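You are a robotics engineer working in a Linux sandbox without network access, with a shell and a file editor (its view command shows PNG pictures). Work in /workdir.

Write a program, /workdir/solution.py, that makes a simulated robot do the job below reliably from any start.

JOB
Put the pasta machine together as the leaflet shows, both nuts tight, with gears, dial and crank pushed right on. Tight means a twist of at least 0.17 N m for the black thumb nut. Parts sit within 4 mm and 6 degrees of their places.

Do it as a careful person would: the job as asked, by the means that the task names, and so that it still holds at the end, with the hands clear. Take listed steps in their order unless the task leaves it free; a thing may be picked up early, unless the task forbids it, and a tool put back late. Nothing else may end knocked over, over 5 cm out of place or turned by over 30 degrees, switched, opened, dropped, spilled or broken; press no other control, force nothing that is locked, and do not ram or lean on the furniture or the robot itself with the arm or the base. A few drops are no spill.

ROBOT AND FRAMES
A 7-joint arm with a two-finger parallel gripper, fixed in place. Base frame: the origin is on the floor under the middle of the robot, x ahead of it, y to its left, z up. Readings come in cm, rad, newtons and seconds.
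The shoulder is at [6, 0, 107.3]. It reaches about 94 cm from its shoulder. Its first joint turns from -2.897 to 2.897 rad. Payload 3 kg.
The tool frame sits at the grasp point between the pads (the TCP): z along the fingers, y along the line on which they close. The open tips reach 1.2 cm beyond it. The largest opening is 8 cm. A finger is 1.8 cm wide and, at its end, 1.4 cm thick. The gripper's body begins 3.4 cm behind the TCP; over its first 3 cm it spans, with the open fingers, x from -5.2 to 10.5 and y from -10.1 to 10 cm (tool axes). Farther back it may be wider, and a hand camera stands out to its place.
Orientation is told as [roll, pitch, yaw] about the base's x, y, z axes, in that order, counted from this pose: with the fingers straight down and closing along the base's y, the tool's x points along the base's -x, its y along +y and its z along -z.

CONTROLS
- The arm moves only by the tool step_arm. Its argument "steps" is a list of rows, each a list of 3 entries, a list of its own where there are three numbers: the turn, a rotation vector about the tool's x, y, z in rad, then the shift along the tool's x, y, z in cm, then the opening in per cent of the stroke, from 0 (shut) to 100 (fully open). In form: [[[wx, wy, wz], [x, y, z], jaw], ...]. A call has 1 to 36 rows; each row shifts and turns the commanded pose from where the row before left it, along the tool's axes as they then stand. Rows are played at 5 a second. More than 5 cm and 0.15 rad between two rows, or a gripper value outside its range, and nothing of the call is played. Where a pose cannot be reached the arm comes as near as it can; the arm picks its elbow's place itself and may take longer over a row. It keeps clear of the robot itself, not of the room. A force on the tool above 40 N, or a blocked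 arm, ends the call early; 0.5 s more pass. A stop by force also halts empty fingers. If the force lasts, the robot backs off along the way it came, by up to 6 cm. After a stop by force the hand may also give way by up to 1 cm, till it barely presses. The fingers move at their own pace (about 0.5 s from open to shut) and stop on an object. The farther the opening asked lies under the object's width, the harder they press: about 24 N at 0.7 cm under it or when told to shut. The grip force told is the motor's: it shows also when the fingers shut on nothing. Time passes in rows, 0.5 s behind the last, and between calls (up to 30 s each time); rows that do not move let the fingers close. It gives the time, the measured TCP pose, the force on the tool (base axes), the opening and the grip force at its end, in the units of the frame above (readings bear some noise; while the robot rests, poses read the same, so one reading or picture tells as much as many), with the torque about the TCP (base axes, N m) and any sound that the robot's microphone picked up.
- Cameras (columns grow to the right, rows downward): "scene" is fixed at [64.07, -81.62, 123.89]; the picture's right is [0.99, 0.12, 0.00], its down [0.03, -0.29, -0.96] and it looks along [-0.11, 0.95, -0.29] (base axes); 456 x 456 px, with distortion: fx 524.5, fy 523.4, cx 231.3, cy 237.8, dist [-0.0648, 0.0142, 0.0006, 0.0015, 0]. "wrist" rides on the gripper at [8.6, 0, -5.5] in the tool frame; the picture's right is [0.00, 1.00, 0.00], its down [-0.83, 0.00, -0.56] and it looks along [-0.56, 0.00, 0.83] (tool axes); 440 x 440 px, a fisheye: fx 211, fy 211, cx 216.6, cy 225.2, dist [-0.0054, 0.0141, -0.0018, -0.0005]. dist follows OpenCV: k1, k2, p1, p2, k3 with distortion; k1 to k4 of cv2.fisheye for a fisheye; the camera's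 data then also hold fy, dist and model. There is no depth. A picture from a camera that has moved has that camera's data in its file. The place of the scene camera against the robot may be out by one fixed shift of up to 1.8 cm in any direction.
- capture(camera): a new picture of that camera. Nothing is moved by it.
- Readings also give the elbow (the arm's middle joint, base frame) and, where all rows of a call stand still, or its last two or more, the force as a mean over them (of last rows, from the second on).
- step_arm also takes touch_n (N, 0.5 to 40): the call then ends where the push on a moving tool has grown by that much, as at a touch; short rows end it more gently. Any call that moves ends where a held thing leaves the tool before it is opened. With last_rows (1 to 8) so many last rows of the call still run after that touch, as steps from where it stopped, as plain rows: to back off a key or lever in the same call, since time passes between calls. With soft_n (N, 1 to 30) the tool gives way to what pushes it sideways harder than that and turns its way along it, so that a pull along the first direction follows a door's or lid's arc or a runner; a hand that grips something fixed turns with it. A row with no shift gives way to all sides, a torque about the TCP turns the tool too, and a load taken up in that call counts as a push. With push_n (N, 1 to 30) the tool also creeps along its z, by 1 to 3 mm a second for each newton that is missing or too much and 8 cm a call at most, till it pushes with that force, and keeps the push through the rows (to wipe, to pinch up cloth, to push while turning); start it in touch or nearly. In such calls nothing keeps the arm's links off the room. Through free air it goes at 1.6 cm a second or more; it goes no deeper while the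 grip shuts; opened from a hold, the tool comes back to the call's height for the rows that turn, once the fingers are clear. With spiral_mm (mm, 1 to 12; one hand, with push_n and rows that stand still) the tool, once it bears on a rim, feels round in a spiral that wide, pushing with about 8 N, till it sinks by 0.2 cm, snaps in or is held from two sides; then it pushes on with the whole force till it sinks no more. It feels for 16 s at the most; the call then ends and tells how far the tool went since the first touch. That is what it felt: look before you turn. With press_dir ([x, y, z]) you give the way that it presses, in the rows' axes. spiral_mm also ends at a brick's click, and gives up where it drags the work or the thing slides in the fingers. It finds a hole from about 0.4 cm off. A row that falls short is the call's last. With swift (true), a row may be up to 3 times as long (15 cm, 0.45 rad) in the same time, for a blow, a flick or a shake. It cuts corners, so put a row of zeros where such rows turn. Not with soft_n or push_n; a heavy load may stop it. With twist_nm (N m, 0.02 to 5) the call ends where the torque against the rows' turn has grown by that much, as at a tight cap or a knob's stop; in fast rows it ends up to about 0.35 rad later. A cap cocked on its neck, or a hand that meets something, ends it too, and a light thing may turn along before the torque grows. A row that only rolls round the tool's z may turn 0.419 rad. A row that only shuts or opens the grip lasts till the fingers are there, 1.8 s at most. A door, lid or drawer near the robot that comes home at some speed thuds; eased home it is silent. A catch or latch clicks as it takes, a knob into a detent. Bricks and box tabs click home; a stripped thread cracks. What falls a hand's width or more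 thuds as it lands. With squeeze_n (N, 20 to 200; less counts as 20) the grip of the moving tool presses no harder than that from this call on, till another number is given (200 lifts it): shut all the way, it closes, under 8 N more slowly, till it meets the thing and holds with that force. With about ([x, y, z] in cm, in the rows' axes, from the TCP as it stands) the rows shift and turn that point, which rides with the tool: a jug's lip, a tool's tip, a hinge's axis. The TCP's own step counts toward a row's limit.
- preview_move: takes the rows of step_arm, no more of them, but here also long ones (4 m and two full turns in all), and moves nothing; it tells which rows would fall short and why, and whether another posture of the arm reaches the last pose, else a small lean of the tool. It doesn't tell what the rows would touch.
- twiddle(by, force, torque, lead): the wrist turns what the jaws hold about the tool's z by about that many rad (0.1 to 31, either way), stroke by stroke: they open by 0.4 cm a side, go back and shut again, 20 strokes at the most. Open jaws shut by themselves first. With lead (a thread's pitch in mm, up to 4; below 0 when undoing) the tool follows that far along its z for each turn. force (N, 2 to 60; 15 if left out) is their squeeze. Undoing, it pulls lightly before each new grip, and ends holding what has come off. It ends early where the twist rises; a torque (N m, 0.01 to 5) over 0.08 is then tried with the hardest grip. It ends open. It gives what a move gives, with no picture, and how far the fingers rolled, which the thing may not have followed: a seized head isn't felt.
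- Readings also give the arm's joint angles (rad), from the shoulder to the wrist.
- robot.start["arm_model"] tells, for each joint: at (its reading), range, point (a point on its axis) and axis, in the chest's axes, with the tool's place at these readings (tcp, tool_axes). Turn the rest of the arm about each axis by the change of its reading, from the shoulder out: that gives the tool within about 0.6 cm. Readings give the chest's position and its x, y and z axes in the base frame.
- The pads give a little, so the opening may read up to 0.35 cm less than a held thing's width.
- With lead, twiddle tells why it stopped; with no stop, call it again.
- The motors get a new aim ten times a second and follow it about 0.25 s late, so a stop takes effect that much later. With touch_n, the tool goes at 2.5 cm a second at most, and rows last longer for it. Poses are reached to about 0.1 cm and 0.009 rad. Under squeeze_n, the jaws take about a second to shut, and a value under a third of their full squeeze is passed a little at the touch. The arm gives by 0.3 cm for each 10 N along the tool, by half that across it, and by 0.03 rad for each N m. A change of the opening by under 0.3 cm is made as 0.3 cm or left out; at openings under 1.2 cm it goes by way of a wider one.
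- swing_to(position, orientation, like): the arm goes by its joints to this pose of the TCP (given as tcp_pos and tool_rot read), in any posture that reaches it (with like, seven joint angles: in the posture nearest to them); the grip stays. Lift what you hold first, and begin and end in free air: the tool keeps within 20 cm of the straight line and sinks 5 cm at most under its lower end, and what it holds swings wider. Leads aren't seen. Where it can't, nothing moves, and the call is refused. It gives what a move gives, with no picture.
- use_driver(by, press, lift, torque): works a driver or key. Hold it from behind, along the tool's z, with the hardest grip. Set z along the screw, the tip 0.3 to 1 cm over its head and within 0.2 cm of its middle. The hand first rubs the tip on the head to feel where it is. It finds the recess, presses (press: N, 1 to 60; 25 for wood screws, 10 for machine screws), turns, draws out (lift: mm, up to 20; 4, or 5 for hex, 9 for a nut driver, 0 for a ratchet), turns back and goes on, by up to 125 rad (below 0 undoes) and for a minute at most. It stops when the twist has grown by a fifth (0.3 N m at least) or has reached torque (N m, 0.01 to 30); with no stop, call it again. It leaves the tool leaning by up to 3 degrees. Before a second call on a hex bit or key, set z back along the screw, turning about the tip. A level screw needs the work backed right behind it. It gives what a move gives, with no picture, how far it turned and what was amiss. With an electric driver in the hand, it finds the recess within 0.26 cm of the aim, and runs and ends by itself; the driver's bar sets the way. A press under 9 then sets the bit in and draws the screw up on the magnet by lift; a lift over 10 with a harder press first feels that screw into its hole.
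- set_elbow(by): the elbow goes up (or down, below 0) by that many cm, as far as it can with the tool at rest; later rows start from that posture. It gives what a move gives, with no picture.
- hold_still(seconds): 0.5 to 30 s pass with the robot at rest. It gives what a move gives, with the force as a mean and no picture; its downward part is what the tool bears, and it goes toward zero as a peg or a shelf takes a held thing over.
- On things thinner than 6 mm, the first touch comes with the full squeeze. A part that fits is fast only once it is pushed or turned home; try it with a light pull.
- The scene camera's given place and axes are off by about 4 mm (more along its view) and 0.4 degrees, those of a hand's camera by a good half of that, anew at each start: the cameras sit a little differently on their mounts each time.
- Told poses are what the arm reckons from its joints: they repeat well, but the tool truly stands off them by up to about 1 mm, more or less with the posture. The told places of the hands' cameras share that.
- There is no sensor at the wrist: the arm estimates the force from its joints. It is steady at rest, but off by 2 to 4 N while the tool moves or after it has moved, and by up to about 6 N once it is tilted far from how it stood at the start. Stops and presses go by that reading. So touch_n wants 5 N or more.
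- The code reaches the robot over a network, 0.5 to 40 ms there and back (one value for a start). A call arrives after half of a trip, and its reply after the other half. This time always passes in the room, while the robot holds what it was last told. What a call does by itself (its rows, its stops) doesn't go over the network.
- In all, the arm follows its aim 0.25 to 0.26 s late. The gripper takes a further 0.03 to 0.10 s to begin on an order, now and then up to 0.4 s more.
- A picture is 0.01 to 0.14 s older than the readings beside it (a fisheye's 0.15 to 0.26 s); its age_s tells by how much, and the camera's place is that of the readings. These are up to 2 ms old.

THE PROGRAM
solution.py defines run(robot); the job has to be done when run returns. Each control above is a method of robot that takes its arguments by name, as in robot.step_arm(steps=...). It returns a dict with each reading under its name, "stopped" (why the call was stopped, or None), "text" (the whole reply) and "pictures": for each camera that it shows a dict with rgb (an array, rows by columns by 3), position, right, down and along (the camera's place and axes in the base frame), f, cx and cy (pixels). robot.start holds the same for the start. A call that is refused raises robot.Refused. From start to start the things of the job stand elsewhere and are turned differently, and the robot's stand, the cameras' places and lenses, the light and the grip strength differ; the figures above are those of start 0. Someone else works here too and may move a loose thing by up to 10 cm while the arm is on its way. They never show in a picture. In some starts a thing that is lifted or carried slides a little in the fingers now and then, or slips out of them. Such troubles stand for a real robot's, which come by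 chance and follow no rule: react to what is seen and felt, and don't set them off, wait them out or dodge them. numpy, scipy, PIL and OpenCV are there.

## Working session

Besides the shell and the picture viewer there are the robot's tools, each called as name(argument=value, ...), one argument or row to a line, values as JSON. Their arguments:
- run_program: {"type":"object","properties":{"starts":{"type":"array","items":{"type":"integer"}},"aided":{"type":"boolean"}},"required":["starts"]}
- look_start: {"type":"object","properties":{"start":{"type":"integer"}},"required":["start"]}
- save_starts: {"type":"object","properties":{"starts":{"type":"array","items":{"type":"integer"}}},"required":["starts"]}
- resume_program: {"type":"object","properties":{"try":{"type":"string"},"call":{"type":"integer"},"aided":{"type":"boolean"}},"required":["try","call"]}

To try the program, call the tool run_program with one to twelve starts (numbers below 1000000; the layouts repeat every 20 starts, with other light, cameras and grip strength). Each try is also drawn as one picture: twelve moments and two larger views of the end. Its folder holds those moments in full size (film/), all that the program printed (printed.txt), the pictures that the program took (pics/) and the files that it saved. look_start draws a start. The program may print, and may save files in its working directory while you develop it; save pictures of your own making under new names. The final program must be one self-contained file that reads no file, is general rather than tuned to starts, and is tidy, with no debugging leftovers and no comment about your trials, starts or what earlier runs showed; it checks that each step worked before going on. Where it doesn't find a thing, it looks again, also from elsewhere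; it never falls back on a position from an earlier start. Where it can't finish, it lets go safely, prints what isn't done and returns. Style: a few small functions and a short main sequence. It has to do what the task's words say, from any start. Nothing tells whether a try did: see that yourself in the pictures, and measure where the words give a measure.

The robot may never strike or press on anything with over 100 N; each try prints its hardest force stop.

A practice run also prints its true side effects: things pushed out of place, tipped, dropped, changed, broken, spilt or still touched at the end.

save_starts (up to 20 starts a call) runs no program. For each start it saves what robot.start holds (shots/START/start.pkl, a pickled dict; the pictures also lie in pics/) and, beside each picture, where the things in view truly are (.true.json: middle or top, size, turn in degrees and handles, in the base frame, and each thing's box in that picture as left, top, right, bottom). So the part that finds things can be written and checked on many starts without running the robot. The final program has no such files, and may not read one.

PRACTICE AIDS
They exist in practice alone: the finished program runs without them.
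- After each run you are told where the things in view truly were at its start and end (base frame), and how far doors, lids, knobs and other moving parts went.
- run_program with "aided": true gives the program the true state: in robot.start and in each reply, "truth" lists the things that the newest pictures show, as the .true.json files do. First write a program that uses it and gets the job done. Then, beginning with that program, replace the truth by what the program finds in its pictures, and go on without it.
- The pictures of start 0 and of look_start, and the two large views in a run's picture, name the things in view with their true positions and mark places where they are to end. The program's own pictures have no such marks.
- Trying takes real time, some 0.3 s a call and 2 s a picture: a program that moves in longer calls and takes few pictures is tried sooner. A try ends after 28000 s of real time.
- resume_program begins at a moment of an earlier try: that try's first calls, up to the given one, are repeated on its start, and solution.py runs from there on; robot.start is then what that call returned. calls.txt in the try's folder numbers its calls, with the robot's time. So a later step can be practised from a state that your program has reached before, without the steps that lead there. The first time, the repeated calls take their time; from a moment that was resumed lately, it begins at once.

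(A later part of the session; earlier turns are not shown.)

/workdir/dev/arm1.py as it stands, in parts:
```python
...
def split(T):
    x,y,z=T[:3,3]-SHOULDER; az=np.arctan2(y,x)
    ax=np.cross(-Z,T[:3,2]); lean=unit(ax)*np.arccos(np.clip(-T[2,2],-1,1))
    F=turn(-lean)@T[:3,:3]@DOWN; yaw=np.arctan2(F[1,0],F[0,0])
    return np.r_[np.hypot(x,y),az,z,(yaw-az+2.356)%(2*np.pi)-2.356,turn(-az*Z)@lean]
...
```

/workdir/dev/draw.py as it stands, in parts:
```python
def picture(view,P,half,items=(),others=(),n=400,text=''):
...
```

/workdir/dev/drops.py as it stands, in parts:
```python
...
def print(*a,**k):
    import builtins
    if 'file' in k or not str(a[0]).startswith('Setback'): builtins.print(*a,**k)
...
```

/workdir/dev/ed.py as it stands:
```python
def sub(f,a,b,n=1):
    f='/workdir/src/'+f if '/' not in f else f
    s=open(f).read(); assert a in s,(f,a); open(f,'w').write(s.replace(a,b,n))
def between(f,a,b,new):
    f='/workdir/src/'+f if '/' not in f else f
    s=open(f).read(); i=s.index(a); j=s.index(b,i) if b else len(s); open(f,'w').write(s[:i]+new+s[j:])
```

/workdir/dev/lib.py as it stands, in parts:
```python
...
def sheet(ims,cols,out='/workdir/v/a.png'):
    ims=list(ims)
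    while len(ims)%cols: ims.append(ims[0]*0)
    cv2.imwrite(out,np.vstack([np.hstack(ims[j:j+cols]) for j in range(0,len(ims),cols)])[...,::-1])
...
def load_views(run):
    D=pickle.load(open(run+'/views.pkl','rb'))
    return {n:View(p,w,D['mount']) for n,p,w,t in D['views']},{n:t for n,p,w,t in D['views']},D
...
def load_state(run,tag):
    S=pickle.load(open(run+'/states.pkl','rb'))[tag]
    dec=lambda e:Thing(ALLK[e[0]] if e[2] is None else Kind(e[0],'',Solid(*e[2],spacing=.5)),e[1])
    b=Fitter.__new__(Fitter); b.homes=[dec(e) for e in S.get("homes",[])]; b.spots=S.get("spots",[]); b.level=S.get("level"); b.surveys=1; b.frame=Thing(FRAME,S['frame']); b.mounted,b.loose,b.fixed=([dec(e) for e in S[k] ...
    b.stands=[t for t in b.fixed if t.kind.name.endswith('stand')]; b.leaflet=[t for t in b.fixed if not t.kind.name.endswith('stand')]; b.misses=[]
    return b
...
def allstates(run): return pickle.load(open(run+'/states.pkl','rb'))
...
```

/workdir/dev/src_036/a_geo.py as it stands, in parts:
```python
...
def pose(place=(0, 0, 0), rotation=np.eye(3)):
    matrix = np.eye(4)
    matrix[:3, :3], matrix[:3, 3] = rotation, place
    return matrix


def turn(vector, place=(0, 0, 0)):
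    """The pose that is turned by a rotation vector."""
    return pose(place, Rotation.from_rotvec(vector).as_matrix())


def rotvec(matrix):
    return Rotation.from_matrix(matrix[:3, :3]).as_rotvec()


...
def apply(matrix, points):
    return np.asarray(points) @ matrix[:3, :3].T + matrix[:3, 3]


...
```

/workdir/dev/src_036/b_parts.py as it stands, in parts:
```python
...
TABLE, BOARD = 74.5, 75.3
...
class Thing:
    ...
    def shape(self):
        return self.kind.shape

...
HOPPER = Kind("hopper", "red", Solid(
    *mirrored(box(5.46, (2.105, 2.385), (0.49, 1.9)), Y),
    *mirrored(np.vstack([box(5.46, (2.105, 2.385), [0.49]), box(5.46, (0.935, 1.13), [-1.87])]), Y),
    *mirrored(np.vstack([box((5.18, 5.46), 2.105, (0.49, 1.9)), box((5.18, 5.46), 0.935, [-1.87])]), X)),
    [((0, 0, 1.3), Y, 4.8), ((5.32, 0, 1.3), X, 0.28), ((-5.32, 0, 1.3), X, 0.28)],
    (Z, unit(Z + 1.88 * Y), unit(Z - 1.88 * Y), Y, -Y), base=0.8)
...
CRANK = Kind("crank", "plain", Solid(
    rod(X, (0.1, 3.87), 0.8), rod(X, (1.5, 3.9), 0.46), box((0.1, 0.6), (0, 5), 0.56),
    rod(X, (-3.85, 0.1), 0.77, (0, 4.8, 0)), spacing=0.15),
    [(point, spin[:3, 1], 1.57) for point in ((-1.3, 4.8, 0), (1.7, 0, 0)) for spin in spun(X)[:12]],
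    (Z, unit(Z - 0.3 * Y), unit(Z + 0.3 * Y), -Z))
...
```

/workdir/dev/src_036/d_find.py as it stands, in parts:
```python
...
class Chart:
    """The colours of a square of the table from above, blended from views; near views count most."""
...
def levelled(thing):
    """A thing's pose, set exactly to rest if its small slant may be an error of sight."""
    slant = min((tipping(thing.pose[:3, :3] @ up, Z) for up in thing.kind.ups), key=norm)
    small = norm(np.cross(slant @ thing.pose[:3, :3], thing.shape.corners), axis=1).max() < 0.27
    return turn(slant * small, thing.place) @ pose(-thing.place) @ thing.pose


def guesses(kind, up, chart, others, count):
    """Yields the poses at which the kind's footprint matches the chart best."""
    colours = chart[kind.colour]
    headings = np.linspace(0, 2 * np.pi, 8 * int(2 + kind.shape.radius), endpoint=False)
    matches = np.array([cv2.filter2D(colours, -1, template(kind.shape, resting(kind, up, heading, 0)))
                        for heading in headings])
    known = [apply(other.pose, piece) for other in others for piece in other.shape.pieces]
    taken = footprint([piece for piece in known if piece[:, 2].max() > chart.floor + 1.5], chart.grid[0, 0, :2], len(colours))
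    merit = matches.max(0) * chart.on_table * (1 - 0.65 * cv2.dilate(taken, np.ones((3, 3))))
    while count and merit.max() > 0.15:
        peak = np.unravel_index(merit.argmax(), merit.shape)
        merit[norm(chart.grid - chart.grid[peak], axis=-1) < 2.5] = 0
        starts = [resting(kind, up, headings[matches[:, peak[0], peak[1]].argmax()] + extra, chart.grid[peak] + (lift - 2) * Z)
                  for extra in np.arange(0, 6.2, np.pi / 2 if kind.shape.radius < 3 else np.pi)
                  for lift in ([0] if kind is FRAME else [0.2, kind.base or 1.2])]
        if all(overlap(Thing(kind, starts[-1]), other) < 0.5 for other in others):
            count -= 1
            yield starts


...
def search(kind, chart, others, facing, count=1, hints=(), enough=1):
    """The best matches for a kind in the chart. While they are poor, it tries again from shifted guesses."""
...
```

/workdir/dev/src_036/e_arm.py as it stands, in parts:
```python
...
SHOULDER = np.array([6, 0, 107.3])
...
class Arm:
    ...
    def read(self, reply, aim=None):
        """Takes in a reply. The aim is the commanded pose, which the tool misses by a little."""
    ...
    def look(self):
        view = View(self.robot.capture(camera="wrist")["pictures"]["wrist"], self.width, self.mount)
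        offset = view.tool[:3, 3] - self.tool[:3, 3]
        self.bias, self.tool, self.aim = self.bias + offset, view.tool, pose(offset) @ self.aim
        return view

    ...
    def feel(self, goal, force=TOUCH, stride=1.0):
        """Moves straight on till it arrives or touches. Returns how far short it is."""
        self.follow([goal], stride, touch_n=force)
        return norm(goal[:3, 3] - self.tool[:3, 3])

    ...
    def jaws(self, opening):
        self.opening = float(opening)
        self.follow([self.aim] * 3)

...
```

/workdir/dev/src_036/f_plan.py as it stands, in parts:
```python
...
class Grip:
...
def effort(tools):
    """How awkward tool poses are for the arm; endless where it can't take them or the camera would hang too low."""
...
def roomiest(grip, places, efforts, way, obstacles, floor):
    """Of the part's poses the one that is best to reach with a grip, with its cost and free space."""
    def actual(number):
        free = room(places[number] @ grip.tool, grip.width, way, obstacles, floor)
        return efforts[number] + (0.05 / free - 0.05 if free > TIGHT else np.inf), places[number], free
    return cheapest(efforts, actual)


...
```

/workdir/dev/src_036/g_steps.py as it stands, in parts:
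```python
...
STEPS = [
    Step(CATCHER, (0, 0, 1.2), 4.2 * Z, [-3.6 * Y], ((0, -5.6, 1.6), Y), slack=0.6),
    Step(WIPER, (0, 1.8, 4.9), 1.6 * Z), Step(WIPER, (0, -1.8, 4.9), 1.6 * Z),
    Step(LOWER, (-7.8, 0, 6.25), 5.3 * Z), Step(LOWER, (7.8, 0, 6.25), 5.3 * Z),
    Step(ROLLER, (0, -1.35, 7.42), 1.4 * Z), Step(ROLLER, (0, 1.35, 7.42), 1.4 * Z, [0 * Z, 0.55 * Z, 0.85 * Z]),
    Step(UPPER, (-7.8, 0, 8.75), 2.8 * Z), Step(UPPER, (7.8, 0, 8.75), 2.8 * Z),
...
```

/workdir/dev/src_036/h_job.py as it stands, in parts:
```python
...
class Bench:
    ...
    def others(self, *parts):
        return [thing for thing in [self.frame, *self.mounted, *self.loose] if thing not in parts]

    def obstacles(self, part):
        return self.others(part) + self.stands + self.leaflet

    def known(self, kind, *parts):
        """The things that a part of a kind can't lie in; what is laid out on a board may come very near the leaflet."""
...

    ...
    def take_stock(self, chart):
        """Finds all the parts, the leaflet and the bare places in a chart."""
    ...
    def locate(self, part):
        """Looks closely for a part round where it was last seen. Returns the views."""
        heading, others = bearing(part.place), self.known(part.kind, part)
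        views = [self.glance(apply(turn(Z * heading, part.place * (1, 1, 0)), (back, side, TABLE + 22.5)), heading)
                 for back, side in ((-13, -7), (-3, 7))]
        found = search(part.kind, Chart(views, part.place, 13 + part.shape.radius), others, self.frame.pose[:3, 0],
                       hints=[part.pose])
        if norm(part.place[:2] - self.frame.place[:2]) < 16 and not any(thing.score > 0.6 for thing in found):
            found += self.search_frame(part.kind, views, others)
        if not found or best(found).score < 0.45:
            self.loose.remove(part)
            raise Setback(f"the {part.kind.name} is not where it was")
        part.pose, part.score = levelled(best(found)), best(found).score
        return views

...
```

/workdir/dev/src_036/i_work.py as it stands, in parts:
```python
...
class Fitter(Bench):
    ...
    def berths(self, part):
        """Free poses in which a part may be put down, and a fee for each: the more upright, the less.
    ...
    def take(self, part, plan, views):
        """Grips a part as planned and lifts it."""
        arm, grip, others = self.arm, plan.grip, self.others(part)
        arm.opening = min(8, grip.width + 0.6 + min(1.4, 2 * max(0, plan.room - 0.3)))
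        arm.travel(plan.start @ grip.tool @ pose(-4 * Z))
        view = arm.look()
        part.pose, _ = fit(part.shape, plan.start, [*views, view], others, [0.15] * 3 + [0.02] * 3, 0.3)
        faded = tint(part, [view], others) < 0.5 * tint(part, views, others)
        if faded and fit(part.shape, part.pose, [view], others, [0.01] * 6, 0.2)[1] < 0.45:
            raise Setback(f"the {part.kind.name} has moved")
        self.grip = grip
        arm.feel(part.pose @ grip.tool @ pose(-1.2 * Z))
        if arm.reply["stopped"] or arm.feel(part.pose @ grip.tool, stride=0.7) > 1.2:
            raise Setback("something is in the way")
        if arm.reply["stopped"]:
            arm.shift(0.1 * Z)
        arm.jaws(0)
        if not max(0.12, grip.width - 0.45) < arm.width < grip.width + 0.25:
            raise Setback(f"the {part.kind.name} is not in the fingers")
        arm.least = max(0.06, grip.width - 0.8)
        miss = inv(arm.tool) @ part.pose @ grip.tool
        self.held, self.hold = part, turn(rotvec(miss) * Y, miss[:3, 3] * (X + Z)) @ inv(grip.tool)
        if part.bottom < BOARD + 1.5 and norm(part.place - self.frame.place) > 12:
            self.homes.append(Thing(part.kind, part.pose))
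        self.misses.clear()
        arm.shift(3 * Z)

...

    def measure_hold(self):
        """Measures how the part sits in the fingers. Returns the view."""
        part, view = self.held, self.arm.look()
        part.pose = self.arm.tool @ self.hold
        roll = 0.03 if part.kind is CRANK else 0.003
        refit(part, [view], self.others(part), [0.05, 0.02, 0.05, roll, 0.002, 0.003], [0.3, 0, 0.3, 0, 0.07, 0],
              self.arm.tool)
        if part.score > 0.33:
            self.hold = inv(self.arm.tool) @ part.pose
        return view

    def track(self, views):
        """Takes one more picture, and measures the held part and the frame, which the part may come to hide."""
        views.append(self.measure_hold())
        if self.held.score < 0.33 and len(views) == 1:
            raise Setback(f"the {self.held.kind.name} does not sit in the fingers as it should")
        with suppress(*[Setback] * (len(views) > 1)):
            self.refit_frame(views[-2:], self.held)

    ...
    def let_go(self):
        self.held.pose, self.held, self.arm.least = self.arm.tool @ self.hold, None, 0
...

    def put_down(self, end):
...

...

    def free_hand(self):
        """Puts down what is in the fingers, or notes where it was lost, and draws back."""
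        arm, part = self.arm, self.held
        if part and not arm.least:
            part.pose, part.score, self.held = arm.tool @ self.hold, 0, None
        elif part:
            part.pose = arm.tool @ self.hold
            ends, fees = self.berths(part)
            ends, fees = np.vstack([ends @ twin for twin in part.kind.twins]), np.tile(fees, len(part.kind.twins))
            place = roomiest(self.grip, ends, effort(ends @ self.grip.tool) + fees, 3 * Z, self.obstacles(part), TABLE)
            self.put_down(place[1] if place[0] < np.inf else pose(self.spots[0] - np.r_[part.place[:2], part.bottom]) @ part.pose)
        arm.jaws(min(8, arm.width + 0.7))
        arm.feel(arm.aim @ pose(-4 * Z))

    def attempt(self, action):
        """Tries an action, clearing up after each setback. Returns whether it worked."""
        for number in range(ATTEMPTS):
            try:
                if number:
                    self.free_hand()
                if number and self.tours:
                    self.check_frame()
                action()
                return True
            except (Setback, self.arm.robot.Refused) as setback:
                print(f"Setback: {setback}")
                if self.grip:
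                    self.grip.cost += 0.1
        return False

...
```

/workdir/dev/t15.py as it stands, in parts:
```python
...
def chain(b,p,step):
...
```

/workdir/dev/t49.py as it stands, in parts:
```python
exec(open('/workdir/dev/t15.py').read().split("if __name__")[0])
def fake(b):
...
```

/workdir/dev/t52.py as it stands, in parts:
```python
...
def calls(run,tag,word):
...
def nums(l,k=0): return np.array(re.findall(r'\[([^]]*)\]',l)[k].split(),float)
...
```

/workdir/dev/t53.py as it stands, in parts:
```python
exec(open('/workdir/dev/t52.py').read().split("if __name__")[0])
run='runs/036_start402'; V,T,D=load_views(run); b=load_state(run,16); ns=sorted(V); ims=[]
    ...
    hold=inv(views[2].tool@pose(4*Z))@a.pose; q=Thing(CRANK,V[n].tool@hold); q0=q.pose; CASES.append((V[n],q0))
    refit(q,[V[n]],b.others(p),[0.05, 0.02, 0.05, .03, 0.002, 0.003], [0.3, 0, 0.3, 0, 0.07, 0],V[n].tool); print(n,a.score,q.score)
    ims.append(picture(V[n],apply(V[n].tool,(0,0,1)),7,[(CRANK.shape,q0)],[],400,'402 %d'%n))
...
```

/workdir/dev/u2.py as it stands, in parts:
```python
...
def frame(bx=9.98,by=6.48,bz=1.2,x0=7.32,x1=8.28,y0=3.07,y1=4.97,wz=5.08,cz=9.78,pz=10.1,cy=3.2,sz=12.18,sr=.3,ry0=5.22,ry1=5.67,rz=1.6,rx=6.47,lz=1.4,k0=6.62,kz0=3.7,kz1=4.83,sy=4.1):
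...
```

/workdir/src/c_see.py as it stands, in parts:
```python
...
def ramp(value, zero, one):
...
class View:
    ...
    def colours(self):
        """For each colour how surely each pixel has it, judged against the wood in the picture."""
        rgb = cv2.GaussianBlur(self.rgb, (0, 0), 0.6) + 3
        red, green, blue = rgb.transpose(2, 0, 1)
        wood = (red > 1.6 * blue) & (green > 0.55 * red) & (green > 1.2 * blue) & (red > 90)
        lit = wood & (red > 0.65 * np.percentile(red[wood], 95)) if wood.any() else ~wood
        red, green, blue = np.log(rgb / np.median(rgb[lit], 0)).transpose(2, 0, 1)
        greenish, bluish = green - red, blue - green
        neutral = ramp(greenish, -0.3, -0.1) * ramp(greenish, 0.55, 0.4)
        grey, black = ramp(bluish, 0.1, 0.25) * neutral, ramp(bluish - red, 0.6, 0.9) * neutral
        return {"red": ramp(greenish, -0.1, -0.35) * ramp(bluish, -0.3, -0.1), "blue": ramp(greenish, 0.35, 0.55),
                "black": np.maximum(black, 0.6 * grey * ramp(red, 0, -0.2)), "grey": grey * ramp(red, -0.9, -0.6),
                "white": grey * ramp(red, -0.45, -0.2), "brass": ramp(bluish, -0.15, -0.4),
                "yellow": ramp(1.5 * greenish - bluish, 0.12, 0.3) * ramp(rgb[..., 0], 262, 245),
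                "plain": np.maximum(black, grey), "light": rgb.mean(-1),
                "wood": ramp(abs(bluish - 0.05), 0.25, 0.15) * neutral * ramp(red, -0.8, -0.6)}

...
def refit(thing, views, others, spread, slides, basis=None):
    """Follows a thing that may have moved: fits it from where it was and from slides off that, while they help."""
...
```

```bash
cd /workdir; cat > /tmp/e2.py <<'EOF'
exec(open('/workdir/dev/ed.py').read())
sub('c_see.py',"ramp(rgb[..., 0], 262, 245)","ramp(rgb[..., 0], 264, 245)")
sub('d_find.py',"    merit = matches.max(0) * chart.on_table * (1 - 0.65 * cv2.dilate(taken, np.ones((3, 3))))\n",
"    within_reach = norm((chart.grid - SHOULDER)[..., :2], axis=-1) < 100\n    merit = matches.max(0) * chart.on_table * within_reach * (1 - 0.65 * cv2.dilate(taken, np.ones((3, 3))))\n")
sub('b_parts.py',"[((0, 0, 1.3), Y, 4.8), ((5.32, 0, 1.3), X, 0.28), ((-5.32, 0, 1.3), X, 0.28)],",
"[((0, 0, 1.3), Y, 4.8), *(((5.32 * end, 0, 1.3), X, 0.28) for end in (1, -1)), *(((0, y, 0), Z, 3.77) for y in (1, -1))],")
sub('h_job.py','''        found = search(part.kind, Chart(views, part.place, 13 + part.shape.radius), others, self.frame.pose[:3, 0],
                       hints=[part.pose])
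        if norm(part.place[:2] - self.frame.place[:2]) < 16 and not any(thing.score > 0.6 for thing in found):
''','''        fallen = [pose(Z * (height - part.bottom)) @ part.pose for height in np.arange(TABLE + 0.4, part.bottom - 1, 0.8)]
        found = search(part.kind, Chart(views, part.place, 13 + part.shape.radius), others, self.frame.pose[:3, 0],
                       hints=[part.pose, *fallen])
        if norm(part.place[:2] - self.frame.place[:2]) < 16 and not any(thing.score > 0.7 for thing in found):
''')
sub('i_work.py',"        if part.bottom < BOARD + 1.5 and norm(part.place - self.frame.place) > 12:\n","        if part.bottom < BOARD + 1.5 and norm(part.place - self.frame.place) > 17:\n")
between('i_work.py','    def measure_hold','    def track','''    def measure_hold(self):
        """Measures how the part sits in the fingers, between which it may have slid or swung. Returns the view."""
        part, view, tool = self.held, self.arm.look(), self.arm.tool
        spread = [0.05, 0.02, 0.05, 0.03 if part.kind is CRANK else 0.003, 0.002, 0.003]
        for swing in (0, 0.25, -0.25, 0.5, -0.5):
            part.pose = tool @ pose(0.6 * Z) @ turn(Y * swing) @ pose(-0.6 * Z) @ self.hold
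            refit(part, [view], self.others(part), spread, [0.3, 0, 0.3, 0, 0.07, 0], tool)
            if part.score > (0.5 if swing else 0.33):
                self.hold = inv(tool) @ part.pose
                return view
        part.pose, part.score = tool @ self.hold, 0
        return view

''')
between('i_work.py','    def free_hand','    def attempt','''    def park(self, part):
        """Puts the held part down at the best free place."""
        part.pose = self.arm.tool @ self.hold
        grip, (ends, fees) = Grip(inv(self.hold), self.grip.width, 0), self.berths(part)
        ends, fees = np.vstack([ends @ twin for twin in part.kind.twins]), np.tile(fees, len(part.kind.twins))
        place = roomiest(grip, ends, effort(ends @ grip.tool) + fees, 3 * Z, self.obstacles(part), TABLE)
        self.put_down(place[1] if place[0] < np.inf else pose(self.spots[0] - np.r_[part.place[:2], part.bottom]) @ part.pose)

    def free_hand(self):
        """Puts down what is in the fingers, if need be on whatever lies below, or notes where it was lost."""
        arm = self.arm
        if self.held and arm.least:
            with suppress(Setback):
                self.park(self.held)
        if self.held and arm.least:
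            arm.feel(pose(-20 * Z) @ arm.aim)
            self.let_go()
        if part := self.held:
            part.pose, part.score, self.held = arm.tool @ self.hold, 0, None
        arm.jaws(min(8, arm.width + 0.7))
        arm.feel(arm.aim @ pose(-4 * Z))

''')
EOF
python3 /tmp/e2.py; cat > dev/t55.py <<'EOF'
# survey regression against the stored (validated) surveys
exec(open('/workdir/dev/lib.py').read())
for run in sys.argv[1:]:
    t0=time.time(); V,T,D=load_views(run); S=allstates(run); b=load_state(run,0); old=list(b.loose); views=[V[n] for n in sorted(V) if n<S[0]['call']][-10:]
    b.take_stock(Chart(views,b.frame.place,60)); bad=[]
    for p in old:
        q=min((t for t in b.loose if t.kind is p.kind),key=lambda t:norm(t.place-p.place),default=None)
        if q is None or norm(q.place-p.place)>1.2 or abs(q.tilt-p.tilt)>.6: bad.append((p.kind.name,p.place,round(p.tilt,1),q and (q.place,round(q.tilt,1),round(q.score,2))))
    print(run[-3:],len(old),len(b.loose),'min %.2f %s'%min((t.score,t.kind.name) for t in b.loose),bad,'%.0fs'%(time.time()-t0),flush=True)
EOF
(OMP_NUM_THREADS=1 python3 dev/t55.py runs/036* runs/034* > /tmp/t55.txt 2>&1 &)
cat > dev/t56.py <<'EOF'
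exec(open('/workdir/dev/t53.py').read().split("    refit(q,")[0]+'''
    class A: tool=V[n].tool; look=staticmethod(lambda:V[n])
    b.arm=A; b.held=p; b.hold=hold; b.measure_hold(); print(n,p.score,np.degrees(rotvec(b.hold@inv(hold))))
    ims.append(picture(V[n],apply(V[n].tool,(0,0,1)),7,[(CRANK.shape,p.pose)],[],400,'402 %d'%n))
''')
exec(open('/workdir/dev/t15.py').read().split("if __name__")[0].split('\n',1)[1])
run='runs/036_start407'; V,T,D=load_views(run); ns=sorted(V)
for n,l in calls(run,12,'locate')[2::3]:
    b=load_state(run,12); p=[t for t in b.loose if t.kind is HOPPER][0]; i=ns.index(n); views=[V[k] for k in ns[i-1:i+1]]
    a=search(HOPPER,Chart(views,nums(l),15),b.known(HOPPER,p),b.frame.pose[:3,0])[0]; p.pose=levelled(a); ims.append(picture(views[0],a.place,9,[(HOPPER.shape,p.pose)],[],400,'407 %d'%n)); print(n,a.score,chain(b,p,STEPS[12]))
sheet(ims[:6],3)
EOF
python3 dev/t56.py
```

```text
825 0 [-0. -0.  0.]
854 0 [ 0.  0. -0.]
883 0 [-0.  0. -0.]
912 0 [-0. -0.  0.]
534 0.921905815866111 NONE 1s
563 0.7981929928593509 w3.8 31>28 t63 | SEAT w0.3 33>30 2s
615 0.797634788341787 w3.8 28>28 t62 | SEAT w0.3 32>30 2s
```

View /workdir/v/a.png

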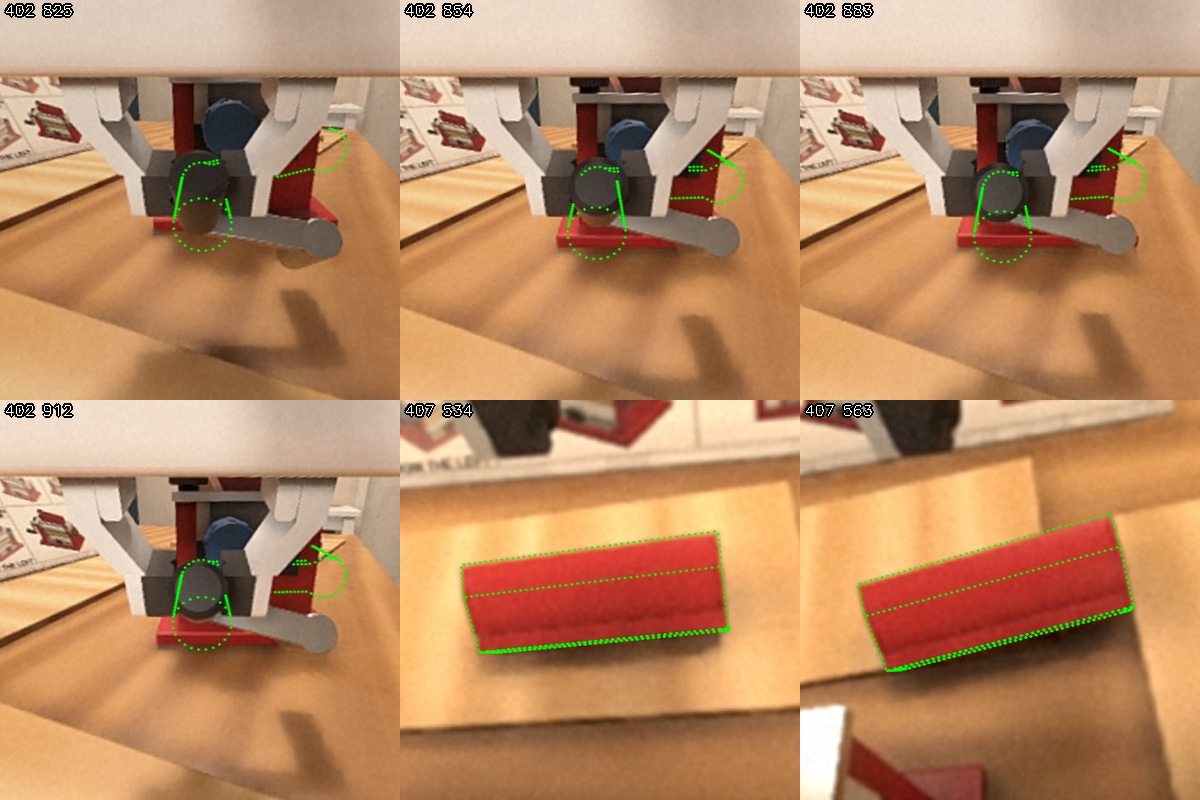

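```bash
cd /workdir; cat /tmp/t55.txt | tail -40; wc -l src/*.py; ls runs | tail -5
```

```text
400 17 17 min 0.88 crank [] 77s
401 17 17 min 0.80 thumb nut [] 72s
402 17 17 min 0.85 crank [] 73s
406 17 17 min 0.70 gear [] 101s
407 17 17 min 0.82 hopper [] 72s
412 17 17 min 0.84 roller [] 74s
413 17 17 min 0.68 upper bearing [] 122s
414 17 17 min 0.74 lower bearing [] 83s
416 17 17 min 0.85 crank [] 90s
417 17 17 min 0.75 thumb nut [] 80s
303 17 17 min 0.76 roller [] 71s
304 17 17 min 0.78 wiper [] 69s
305 17 17 min 0.84 roller [] 75s
308 17 17 min 0.75 thumb nut [] 81s
309 17 17 min 0.81 roller [] 82s
310 17 17 min 0.66 thumb nut [] 112s
311 17 17 min 0.78 gear [] 86s
313 17 17 min 0.76 gear [] 86s
314 17 17 min 0.80 crank [] 80s
315 17 17 min 0.69 lower bearing [] 101s
318 17 17 min 0.70 upper bearing [] 102s
319 17 17 min 0.67 roller [] 77s
  138 src/a_geo.py
  101 src/b_parts.py
  164 src/c_see.py
  228 src/d_find.py
  146 src/e_arm.py
  138 src/f_plan.py
   33 src/g_steps.py
  184 src/h_job.py
  347 src/i_work.py
    9 src/z_main.py
 1488 total
036_start412
036_start413
036_start414
036_start416
036_start417
```

```bash
cd /workdir; cat src/a_geo.py src/b_parts.py src/c_see.py
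```

```text
"""Assembles the pasta machine in the leaflet's order, guided by the wrist camera.

Lengths are in cm, angles in rad, forces in N. Poses are 4 x 4 matrices in the base frame.
"""
from contextlib import suppress
from dataclasses import dataclass
from functools import cached_property, lru_cache, partial
from itertools import product

import cv2
import numpy as np
from numpy.linalg import inv, norm
from scipy.ndimage import maximum_filter1d
from scipy.spatial import ConvexHull
from scipy.spatial.transform import Rotation

X, Y, Z = np.eye(3)
DEGREE = np.pi / 180


class Setback(Exception):
    """A step did not work out."""


# ---------------------------------------------------------------- geometry

def unit(vectors):
    return vectors / (norm(vectors, axis=-1, keepdims=True) + 1e-12)


def dot(a, b):
    return (a * b).sum(-1)


def pose(place=(0, 0, 0), rotation=np.eye(3)):
    matrix = np.eye(4)
    matrix[:3, :3], matrix[:3, 3] = rotation, place
    return matrix


def turn(vector, place=(0, 0, 0)):
    """The pose that is turned by a rotation vector."""
    return pose(place, Rotation.from_rotvec(vector).as_matrix())


def rotvec(matrix):
    return Rotation.from_matrix(matrix[:3, :3]).as_rotvec()


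def tipping(start, end):
    """The shortest rotation vector from one direction to another."""
    return unit(np.cross(start + 1e-9 * Y, end)) * np.arccos(np.clip(start @ end, -1, 1))


def apply(matrix, points):
    return np.asarray(points) @ matrix[:3, :3].T + matrix[:3, 3]


def box(x, y, z):
    """Corners of a box; each span is a pair, or a half width about zero."""
    return np.array(list(product(*(span if np.ndim(span) else (-span, span) for span in (x, y, z)))), float)


def rod(axis, span, radius, at=(0, 0, 0)):
    """Corners of a cylinder along a coordinate axis."""
    angle = np.arange(24) * np.pi / 12
    ring = radius * (np.outer(np.cos(angle), np.roll(axis, 1)) + np.outer(np.sin(angle), np.roll(axis, 2)))
    return np.vstack([ring + axis * end + at for end in span])


def mirrored(corners, *axes):
    pieces = [corners]
    for axis in axes:
        pieces += [piece * (1 - 2 * axis) for piece in pieces]
    return pieces


class Solid:
    """A union of convex pieces, with points sampled along its edges."""

    def __init__(self, *pieces, spacing=0.25):
        hulls = [ConvexHull(piece) for piece in pieces]
        planes = [np.unique(hull.equations.round(6) + 0.0, axis=0) for hull in hulls]
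        self.pieces, self.corners = pieces, np.vstack(pieces)
        self.radius = norm(self.corners, axis=1).max()
        self.planes = np.vstack(planes)
        self.first = np.cumsum([0] + [len(each) for each in planes[:-1]])
        edges = np.array([row for hull in hulls for row in self.sample(hull, spacing)]).transpose(1, 0, 2)
        point, _, one, two = edges
        buried = np.maximum(self.depth(point + 0.02 * one - 0.01 * two), self.depth(point + 0.02 * two - 0.01 * one))
        self.edges = edges[:, buried < 0]
        self.skin = np.vstack([self.corners, self.edges[0, ::2]])

    @staticmethod
    def sample(hull, spacing):
        """Yields points on a hull's edges, each with the edge's direction and its two faces' normals."""
        for face, others in enumerate(hull.neighbors):
            for corner, other in enumerate(others):
                one, two = hull.equations[[face, other], :3]
                if face < other and one @ two < 0.9999:
                    a, b = hull.points[np.delete(hull.simplices[face], corner)]
                    count = max(1, round(norm(b - a) / spacing))
                    yield from ([a + (b - a) * (n + 0.5) / count, unit(b - a), one, two] for n in range(count))

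    def depth(self, points):
        """How deep points lie inside (negative: outside)."""
        height = self.planes[:, :3] @ points.T + self.planes[:, 3:]
        return -np.maximum.reduceat(height, self.first).min(0)

    def hides(self, eye, points):
        """Which points are hidden from the eye."""
        slope = self.planes[:, :3] @ (points - eye).T + 1e-12
        crossing = -(self.planes[:, :3] @ eye + self.planes[:, 3] + 0.01)[:, None] / slope
        enter = np.maximum.reduceat(np.where(slope < 0, crossing, 0), self.first)
        leave = np.minimum.reduceat(np.where(slope > 0, crossing, 1), self.first)
        return (enter < leave).any(0)

    def outline(self, eye):
        """The edge points that the eye sees, their directions, and which lie on a silhouette."""
        point, tangent, one, two = self.edges
        sees_one, sees_two = dot(eye - point, one) > 0, dot(eye - point, two) > 0
        keep = np.where(dot(one, two) > 0.9, sees_one ^ sees_two, sees_one | sees_two)
        keep[keep] = ~self.hides(eye, point[keep])
        return point[keep], tangent[keep], (sees_one ^ sees_two)[keep]


@lru_cache(None)
def hand(width, whole=True):
    """The gripper in the tool frame; the whole of it includes the camera and the wrist."""
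    half = width / 2
    pad = np.vstack([box(0.9, (half, half + 1.35), [1.2]), box(0.9, (half, half + 1.6), [-0.6])])
    knuckle = np.vstack([box(1.05, (half + 0.25, half + 1.65), [-0.6]), box(1.05, (half + 0.25, half + 2.8), (-2.2, -3.4))])
    front = [*mirrored(pad, Y), *mirrored(knuckle, Y), np.vstack([box(1.85, 10.1, (-3.4, -4)), box(2.4, 10.1, (-9, -10))])]
    rest = [box((-5.2, -2), 1.7, (-4.6, -10)), box((7.7, 10.5), 1.4, (-4.7, -8)),
            box((2, 7.7), 1.4, (-6.5, -10)), box(5, 5, (-10.5, -30))]
    return Solid(*front, *rest * whole, spacing=0.5)


# ---------------------------------------------------------------- the parts

TABLE, BOARD = 74.5, 75.3
STUDS = [(7.8, -4.1, 0), (-7.8, 4.1, 0)]
FLANGES = mirrored(box((0.55, 0.82), (2.72, 3.57), 1.23), X, Y)
BEARING = [box(0.55, 2.98, (-1.23, 0.78)), box(0.55, 0.83, (0.78, 1.23)),
           *mirrored(box(0.55, (1.87, 2.98), (0.78, 1.23)), Y), *FLANGES]
EDGE_PINCHES = [((0, 0, 0), Z, 2.46), *(((x, 0, 0.3), Y, 7.2) for x in (0, -0.4, 0.4))]
HALF_TURN = [pose(), turn(Z * np.pi)]


def spun(axis, step=15):
    return [turn(axis * angle * DEGREE) for angle in range(0, 360, step)]


@dataclass(eq=False)
class Kind:
    """A sort of part: how it looks, how it may lie and where it may be pinched."""
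    name: str
    colour: str
    shape: Solid
    pinches: tuple = ()         # each a point, the closing direction and the width
    ups: tuple = (Z,)           # its directions that may point up at rest, the usual one first
    twins: tuple = (pose(),)    # the turns that make no difference to it
    base: float = 0             # how high over the table it comes, if it comes level
    fixture: tuple = ()         # the stand that it comes on
    holes: tuple = ()           # dark mouths by which its two ends are told apart


@dataclass(eq=False)
class Thing:
    kind: Kind
    pose: np.ndarray
    score: float = 0

    @property
    def shape(self):
        return self.kind.shape

    @property
    def place(self):
        return self.pose[:3, 3]

    @property
    def bottom(self):
        return apply(self.pose, self.shape.corners)[:, 2].min()

    @property
    def tilt(self):
        """How far it is from upright."""
        return np.arccos(min(1, max((self.pose @ twin)[2, 2] for twin in self.kind.twins)))


FRAME = Kind("frame", "red", Solid(
    box(9.96, 6.44, (0.11, 1.2)), *mirrored(box((7.32, 8.28), 4.97, (1.2, 5)), X),
    *mirrored(np.vstack([box((7.32, 8.28), (3.06, 4.97), (5, 9.75)), box((7.32, 8.28), (3.2, 4.97), (9.75, 10.01))]), X, Y),
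    *(rod(Z, (10.01, 12.05), 0.3, stud) for stud in STUDS),
    *mirrored(box((6.64, 7.32), (1.25, 1.5), (3.65, 4.78)), X, Y),
    *mirrored(box((6.64, 7.32), (2.1, 2.36), (3.65, 4.78)), X, Y)))
CATCHER = Kind("flour catcher", "grey", Solid(
    box(6.38, 4.96, (0, 0.15)), *mirrored(box(6.38, (4.83, 4.96), (0.15, 1.55)), Y),
    *mirrored(box((6.25, 6.38), 4.83, (0.15, 1.55)), X), box(1.45, (-5.58, -4.96), (0.4, 2.57))),
    [((0, -5.22, 1.5), Y, 0.75), ((0, 4.92, 1.25), Y, 0.15), ((3.2, -4.92, 1.25), Y, 0.15), ((-3.2, -4.92, 1.25), Y, 0.15)],
    base=0.8)
WIPER = Kind("wiper", "yellow", Solid(box(7.2, 0.2, 1.1)),
             [pinch for x in (0, -2.5, 2.5, -5, 5) for pinch in (((x, 0, 0.7), Y, 0.4), ((x, 0.25, 0), Z, 2.2))],
             (Z, Y), base=0.8, fixture=[box(5, 0.7, (-1.1, -0.3))])
LOWER = Kind("lower bearing", "black", Solid(*BEARING, spacing=0.15),
             [((0, 0, 0.6), X, 1.1), *EDGE_PINCHES], (Z, X, -X, -Z), HALF_TURN)
UPPER = Kind("upper bearing", "white", Solid(*(piece * (1, 1, -1) for piece in BEARING), spacing=0.15),
             [((0, 0, 0.85), X, 1.1), *EDGE_PINCHES], (Z, X, -X, -Z), HALF_TURN)
ROLLER = Kind("roller", "grey", Solid(rod(X, (-6.8, 6.8), 1.25), rod(X, (-11, 11), 0.4), spacing=0.35),
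              [((0, 0, 0), Y, 2.5)], twins=spun(X), base=1.15,
              fixture=mirrored(box((4.2, 5.6), 1.4, (-1.65, -0.7)), X))
COVER = Kind("cover", "grey", Solid(
    *mirrored(box((6.82, 8.8), 5.1, 0.3), X), *mirrored(box(6.82, (1.3, 2.6), 0.3), Y),
    *mirrored(box((5.57, 6.82), 1.3, 0.3), X), *(rod(Z, (-0.3, 0.33), 0.38, stud) for stud in STUDS)),
    [((0, 0, 0), Y, 5.2), ((0, 0, 0.2), Y, 5.2), ((0, 0, -0.2), Y, 5.2)], (Z, -Z), base=1.6)
NUT = Kind("thumb nut", "black", Solid(
    rod(Z, (-0.16, 0.8), 1.28), rod(Z, (-0.8, -0.16), 0.65), rod(Z, (0, 0.83), 0.36), spacing=0.15),
    [((0, 0, 0.3), Y, 2.55), ((0, 0, -0.1), Y, 2.55), ((0, 0, 0), Z, 1.6)], (Z, X, -Z), spun(Z))
HOPPER = Kind("hopper", "red", Solid(
    *mirrored(box(5.46, (2.105, 2.385), (0.49, 1.9)), Y),
    *mirrored(np.vstack([box(5.46, (2.105, 2.385), [0.49]), box(5.46, (0.935, 1.13), [-1.87])]), Y),
    *mirrored(np.vstack([box((5.18, 5.46), 2.105, (0.49, 1.9)), box((5.18, 5.46), 0.935, [-1.87])]), X)),
    [((0, 0, 1.3), Y, 4.8), *(((5.32 * end, 0, 1.3), X, 0.28) for end in (1, -1)), *(((0, y, 0), Z, 3.77) for y in (1, -1))],
    (Z, unit(Z + 1.88 * Y), unit(Z - 1.88 * Y), Y, -Y), base=0.8)
GEAR = Kind("gear", "brass", Solid(
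    rod(X, (-1.1, 0.1), 1.28), rod(X, (0.1, 1.1), 0.75), rod(X, (-1.13, 1.13), 0.43), spacing=0.15),
    [((1.25, 0, 0), Y, 1.5), ((-0.3, 0, 0), Y, 2.55), ((0, 0, 0), X, 2.2)], (Z, X, -X), spun(X), 1.12, [box((-1.1, 0.1), 1.3, (-1.65, -0.8))])
DIAL = Kind("dial", "blue", Solid(rod(X, (-1.4, 1.4), 1.6), rod(X, (0, 1.43), 0.48), spacing=0.15),
            [((-0.2, 0, 0), Y, 3.2), ((0, 0, 0), X, 2.8)], (Z, -X, X), spun(X), 1.1, [box(1, 1.6, (-1.9, -1))], [1.4 * X])
CRANK = Kind("crank", "plain", Solid(
    rod(X, (0.1, 3.87), 0.8), rod(X, (1.5, 3.9), 0.46), box((0.1, 0.6), (0, 5), 0.56),
    rod(X, (-3.85, 0.1), 0.77, (0, 4.8, 0)), spacing=0.15),
    [(point, spin[:3, 1], 1.57) for point in ((-1.3, 4.8, 0), (1.7, 0, 0)) for spin in spun(X)[:12]],
    (Z, unit(Z - 0.3 * Y), unit(Z + 0.3 * Y), -Z))
LAID_OUT = {CATCHER: 1, COVER: 1, ROLLER: 2, HOPPER: 1, DIAL: 1, CRANK: 1, WIPER: 2, GEAR: 2}
STREWN = {LOWER: 2, UPPER: 2, NUT: 2}


# ---------------------------------------------------------------- seeing

MOUNT = pose((8.567, 0, -5.46), np.array([[0, 1, 0], unit(np.array([-0.827, 0, -0.562])),
                                          unit(np.array([-0.562, 0, 0.827]))]).T)


def ramp(value, zero, one):
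    return np.clip((value - zero) / (one - zero), 0, 1)


class View:
    """A picture of the wrist camera, with the poses of the tool and the camera."""

    def __init__(self, picture, width, mount):
        self.rgb = picture["rgb"].astype(np.float32)
        self.focal = np.array([picture["f"], picture["fy"]])
        self.middle = np.array([picture["cx"], picture["cy"]])
        self.bend = np.r_[picture["dist"][::-1], 1]
        axes = Rotation.from_matrix(np.transpose([picture["right"], picture["down"], picture["along"]]))
        self.tool = pose(picture["position"], axes.as_matrix()) @ inv(MOUNT)
        self.camera = self.tool @ mount
        self.hand = Thing(Kind("hand", "", hand(round(max(0, width - 0.1), 1), False)), self.tool)

    @property
    def eye(self):
        return self.camera[:3, 3]

    def project(self, points):
        local = (points - self.eye) @ self.camera[:3, :3]
        angle = np.arctan2(norm(local[..., :2], axis=-1), local[..., 2])
        return unit(local[..., :2]) * (angle * np.polyval(self.bend, angle ** 2))[..., None] * self.focal + self.middle

    @cached_property
    def colours(self):
        """For each colour how surely each pixel has it, judged against the wood in the picture."""
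        rgb = cv2.GaussianBlur(self.rgb, (0, 0), 0.6) + 3
        red, green, blue = rgb.transpose(2, 0, 1)
        wood = (red > 1.6 * blue) & (green > 0.55 * red) & (green > 1.2 * blue) & (red > 90)
        lit = wood & (red > 0.65 * np.percentile(red[wood], 95)) if wood.any() else ~wood
        red, green, blue = np.log(rgb / np.median(rgb[lit], 0)).transpose(2, 0, 1)
        greenish, bluish = green - red, blue - green
        neutral = ramp(greenish, -0.3, -0.1) * ramp(greenish, 0.55, 0.4)
        grey, black = ramp(bluish, 0.1, 0.25) * neutral, ramp(bluish - red, 0.6, 0.9) * neutral
        return {"red": ramp(greenish, -0.1, -0.35) * ramp(bluish, -0.3, -0.1), "blue": ramp(greenish, 0.35, 0.55),
                "black": np.maximum(black, 0.6 * grey * ramp(red, 0, -0.2)), "grey": grey * ramp(red, -0.9, -0.6),
                "white": grey * ramp(red, -0.45, -0.2), "brass": ramp(bluish, -0.15, -0.4),
                "yellow": ramp(1.5 * greenish - bluish, 0.12, 0.3) * ramp(rgb[..., 0], 264, 245),
                "plain": np.maximum(black, grey), "light": rgb.mean(-1),
                "wood": ramp(abs(bluish - 0.05), 0.25, 0.15) * neutral * ramp(red, -0.8, -0.6)}

    def sample(self, pixels, colour=None):
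        image = self.colours[colour] if colour else self.rgb
        return cv2.remap(image, pixels.astype(np.float32), None, cv2.INTER_CUBIC)

    def covers(self, pixels):
        return (norm(pixels - self.middle, axis=-1) < 218) & (np.abs(pixels - 220).max(-1) < 214)

    def sees(self, points, others):
        """Which points are in the picture and not behind the hand or other things."""
        keep = self.covers(self.project(points))
        sights = points - self.eye
        for other in [self.hand, *others]:
            offset = other.place - self.eye
            miss = offset - sights * np.clip(sights @ offset / dot(sights, sights), 0, 1)[:, None]
            near, back = keep & (norm(miss, axis=1) < other.shape.radius), inv(other.pose)
            if near.any():
                keep[near] = ~other.shape.hides(apply(back, self.eye), apply(back, points[near]))
        return keep

    def outline(self, shape, place, others):
        points, tangents, rim = shape.outline(apply(inv(place), self.eye))
        keep = self.sees(apply(place, points), others)
        return points[keep], tangents[keep], rim[keep]

    def edges(self, points, tangents, reach):
        """Pixel offsets to the picture's nearest edges, their change with each point, and their weights."""
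        pixels = self.project(points)
        along = unit(self.project(points + 0.05 * tangents) - pixels)
        across = along[:, ::-1] * (1, -1)
        slopes = np.stack([dot(self.project(points + axis / 1000) - pixels, across) for axis in (X, Y, Z)], 1) * 1000
        steps = np.arange(-round(3 * reach) - 2, round(3 * reach) + 3) / 2
        profile = sum(self.sample((pixels + k * along)[:, None] + steps[:, None] * across[:, None]) for k in (-1, 0, 1))
        change = norm(profile[:, 2:] - profile[:, :-2], axis=2) / 3
        before, peak, after, steps = change[:, :-2], change[:, 1:-1], change[:, 2:], steps[2:-2]
        merit = ((peak >= before) & (peak > after)) * np.sqrt(peak) * np.exp(-(steps / reach) ** 2)
        best = np.arange(len(merit)), merit.argmax(1)
        before, peak, after = before[best], peak[best], after[best]
        offsets = steps[best[1]] + np.clip((before - after) / np.minimum(before - 2 * peak + after, -1e-6), -1, 1) / 4
        return offsets, slopes, (merit[best] > 0) * peak ** 2 / (peak ** 2 + 144) / (1 + (2.5 * offsets / reach) ** 2) ** 2


def outlines(views, shape, place, others):
    pairs = [(view, view.outline(shape, place, others)) for view in views]
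    return [(view, outline) for view, outline in pairs if len(outline[0]) > 8]


def edge_terms(view, outline, place, reach, *bases):
    """Edge offsets and weights of a placed outline, with their change under a small motion in each basis."""
    points = apply(place, outline[0])
    offsets, slopes, weights = view.edges(points, outline[1] @ place[:3, :3].T, reach)
    columns = [part @ basis[:3, :3] for basis in bases for part in (slopes, np.cross(points - basis[:3, 3], slopes))]
    return np.hstack(columns), offsets, weights


def solve(terms, stiffness, drift):
    """One weighted least-squares step, held back toward zero drift."""
    change, offsets, weights = (np.concatenate(each) for each in zip(*terms))
    weighted = change.T * weights / 3
    return np.linalg.solve(weighted @ change + np.diag(stiffness), weighted @ offsets - stiffness * drift)


def fit(shape, start, views, others, spread, reach=0.5, basis=None):
    """Lays a shape's edges on the pictures. Returns its pose and the share of its silhouette that is seen.

    The spread is how far the start may be off: three shifts and three turns, in the basis.
    """
    basis = pose(start[:3, 3]) if basis is None else basis
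    place, drift, seen = start, np.zeros(6), []
    for step, share in enumerate(np.linspace(1, 0, 8)):
        seen = seen if step % 4 else outlines(views, shape, place, others)
        if not seen:
            return start, 0.0
        pixels = [reach * view.focal[0] / norm(view.eye - start[:3, 3]) for view, _ in seen]
        terms = [edge_terms(view, outline, place, 1.5 * max(1, far / 1.5) ** share, basis)
                 for (view, outline), far in zip(seen, pixels)]
        drift += solve(terms, np.array(spread, float) ** -2, drift)
        place = basis @ turn(drift[3:], drift[:3]) @ inv(basis) @ start
    rims = np.concatenate([outline[2] for _, outline in seen])
    change, _, weights = (np.concatenate(each)[rims] for each in zip(*terms))
    facing = unit(change[:, :3] @ basis[:2, :3].T)
    return place, np.trace(np.linalg.solve(facing.T @ facing + 2 * np.eye(2), facing.T * (weights > 0.12) @ facing)) / 2


def refit(thing, views, others, spread, slides, basis=None):
    """Follows a thing that may have moved: fits it from where it was and from slides off that, while they help."""
    basis = thing.pose if basis is None else basis
    thing.pose, thing.score = fit(thing.shape, thing.pose, views, others, spread, 0.3, basis)
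    for _ in range(5):
        results = []
        for slide in [sign * move for move in np.diag(slides) if move.any() for sign in (1, -1)]:
            start = basis @ turn(slide[3:], slide[:3]) @ inv(basis) @ thing.pose
            place, score = fit(thing.shape, start, views, others, np.maximum(spread, abs(slide) / 2), 0.4, basis)
            results.append((score - (0.12 if slide[3:].any() else 0.07), score, place))
        merit, score, place = max(results, key=lambda result: result[0])
        if merit < thing.score:
            break
        thing.pose, thing.score = place, score


def calibrate(place, views):
    """Finds the frame's pose and the camera's true mount together. Returns how well each view agrees, and the two."""
    mount = MOUNT
    for reach in np.geomspace(18, 1.5, 30):
        for view in views:
            view.camera = view.tool @ mount
        terms = [edge_terms(view, outline, place, reach, place, view.camera)
                 for view, outline in outlines(views, FRAME.shape, place, [])]
        error = inv(MOUNT) @ mount
        drift = np.r_[0, 0, place[2, 3] - TABLE, tipping(Z, place[:3, 2]) @ place[:3, :3], -error[:3, 3], -rotvec(error)]
        step = solve(terms, np.array([2, 2, 0.1, 0.003, 0.003, 0.2, 0.3, 0.3, 0.45] + [0.007] * 3) ** -2, drift)
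        place, mount = place @ turn(step[3:6], step[:3]), mount @ turn(-step[9:], -step[6:9])
    return [fit(FRAME.shape, place, [view], [], [1e-3] * 6, 0.1)[1] for view in views], place, mount
```

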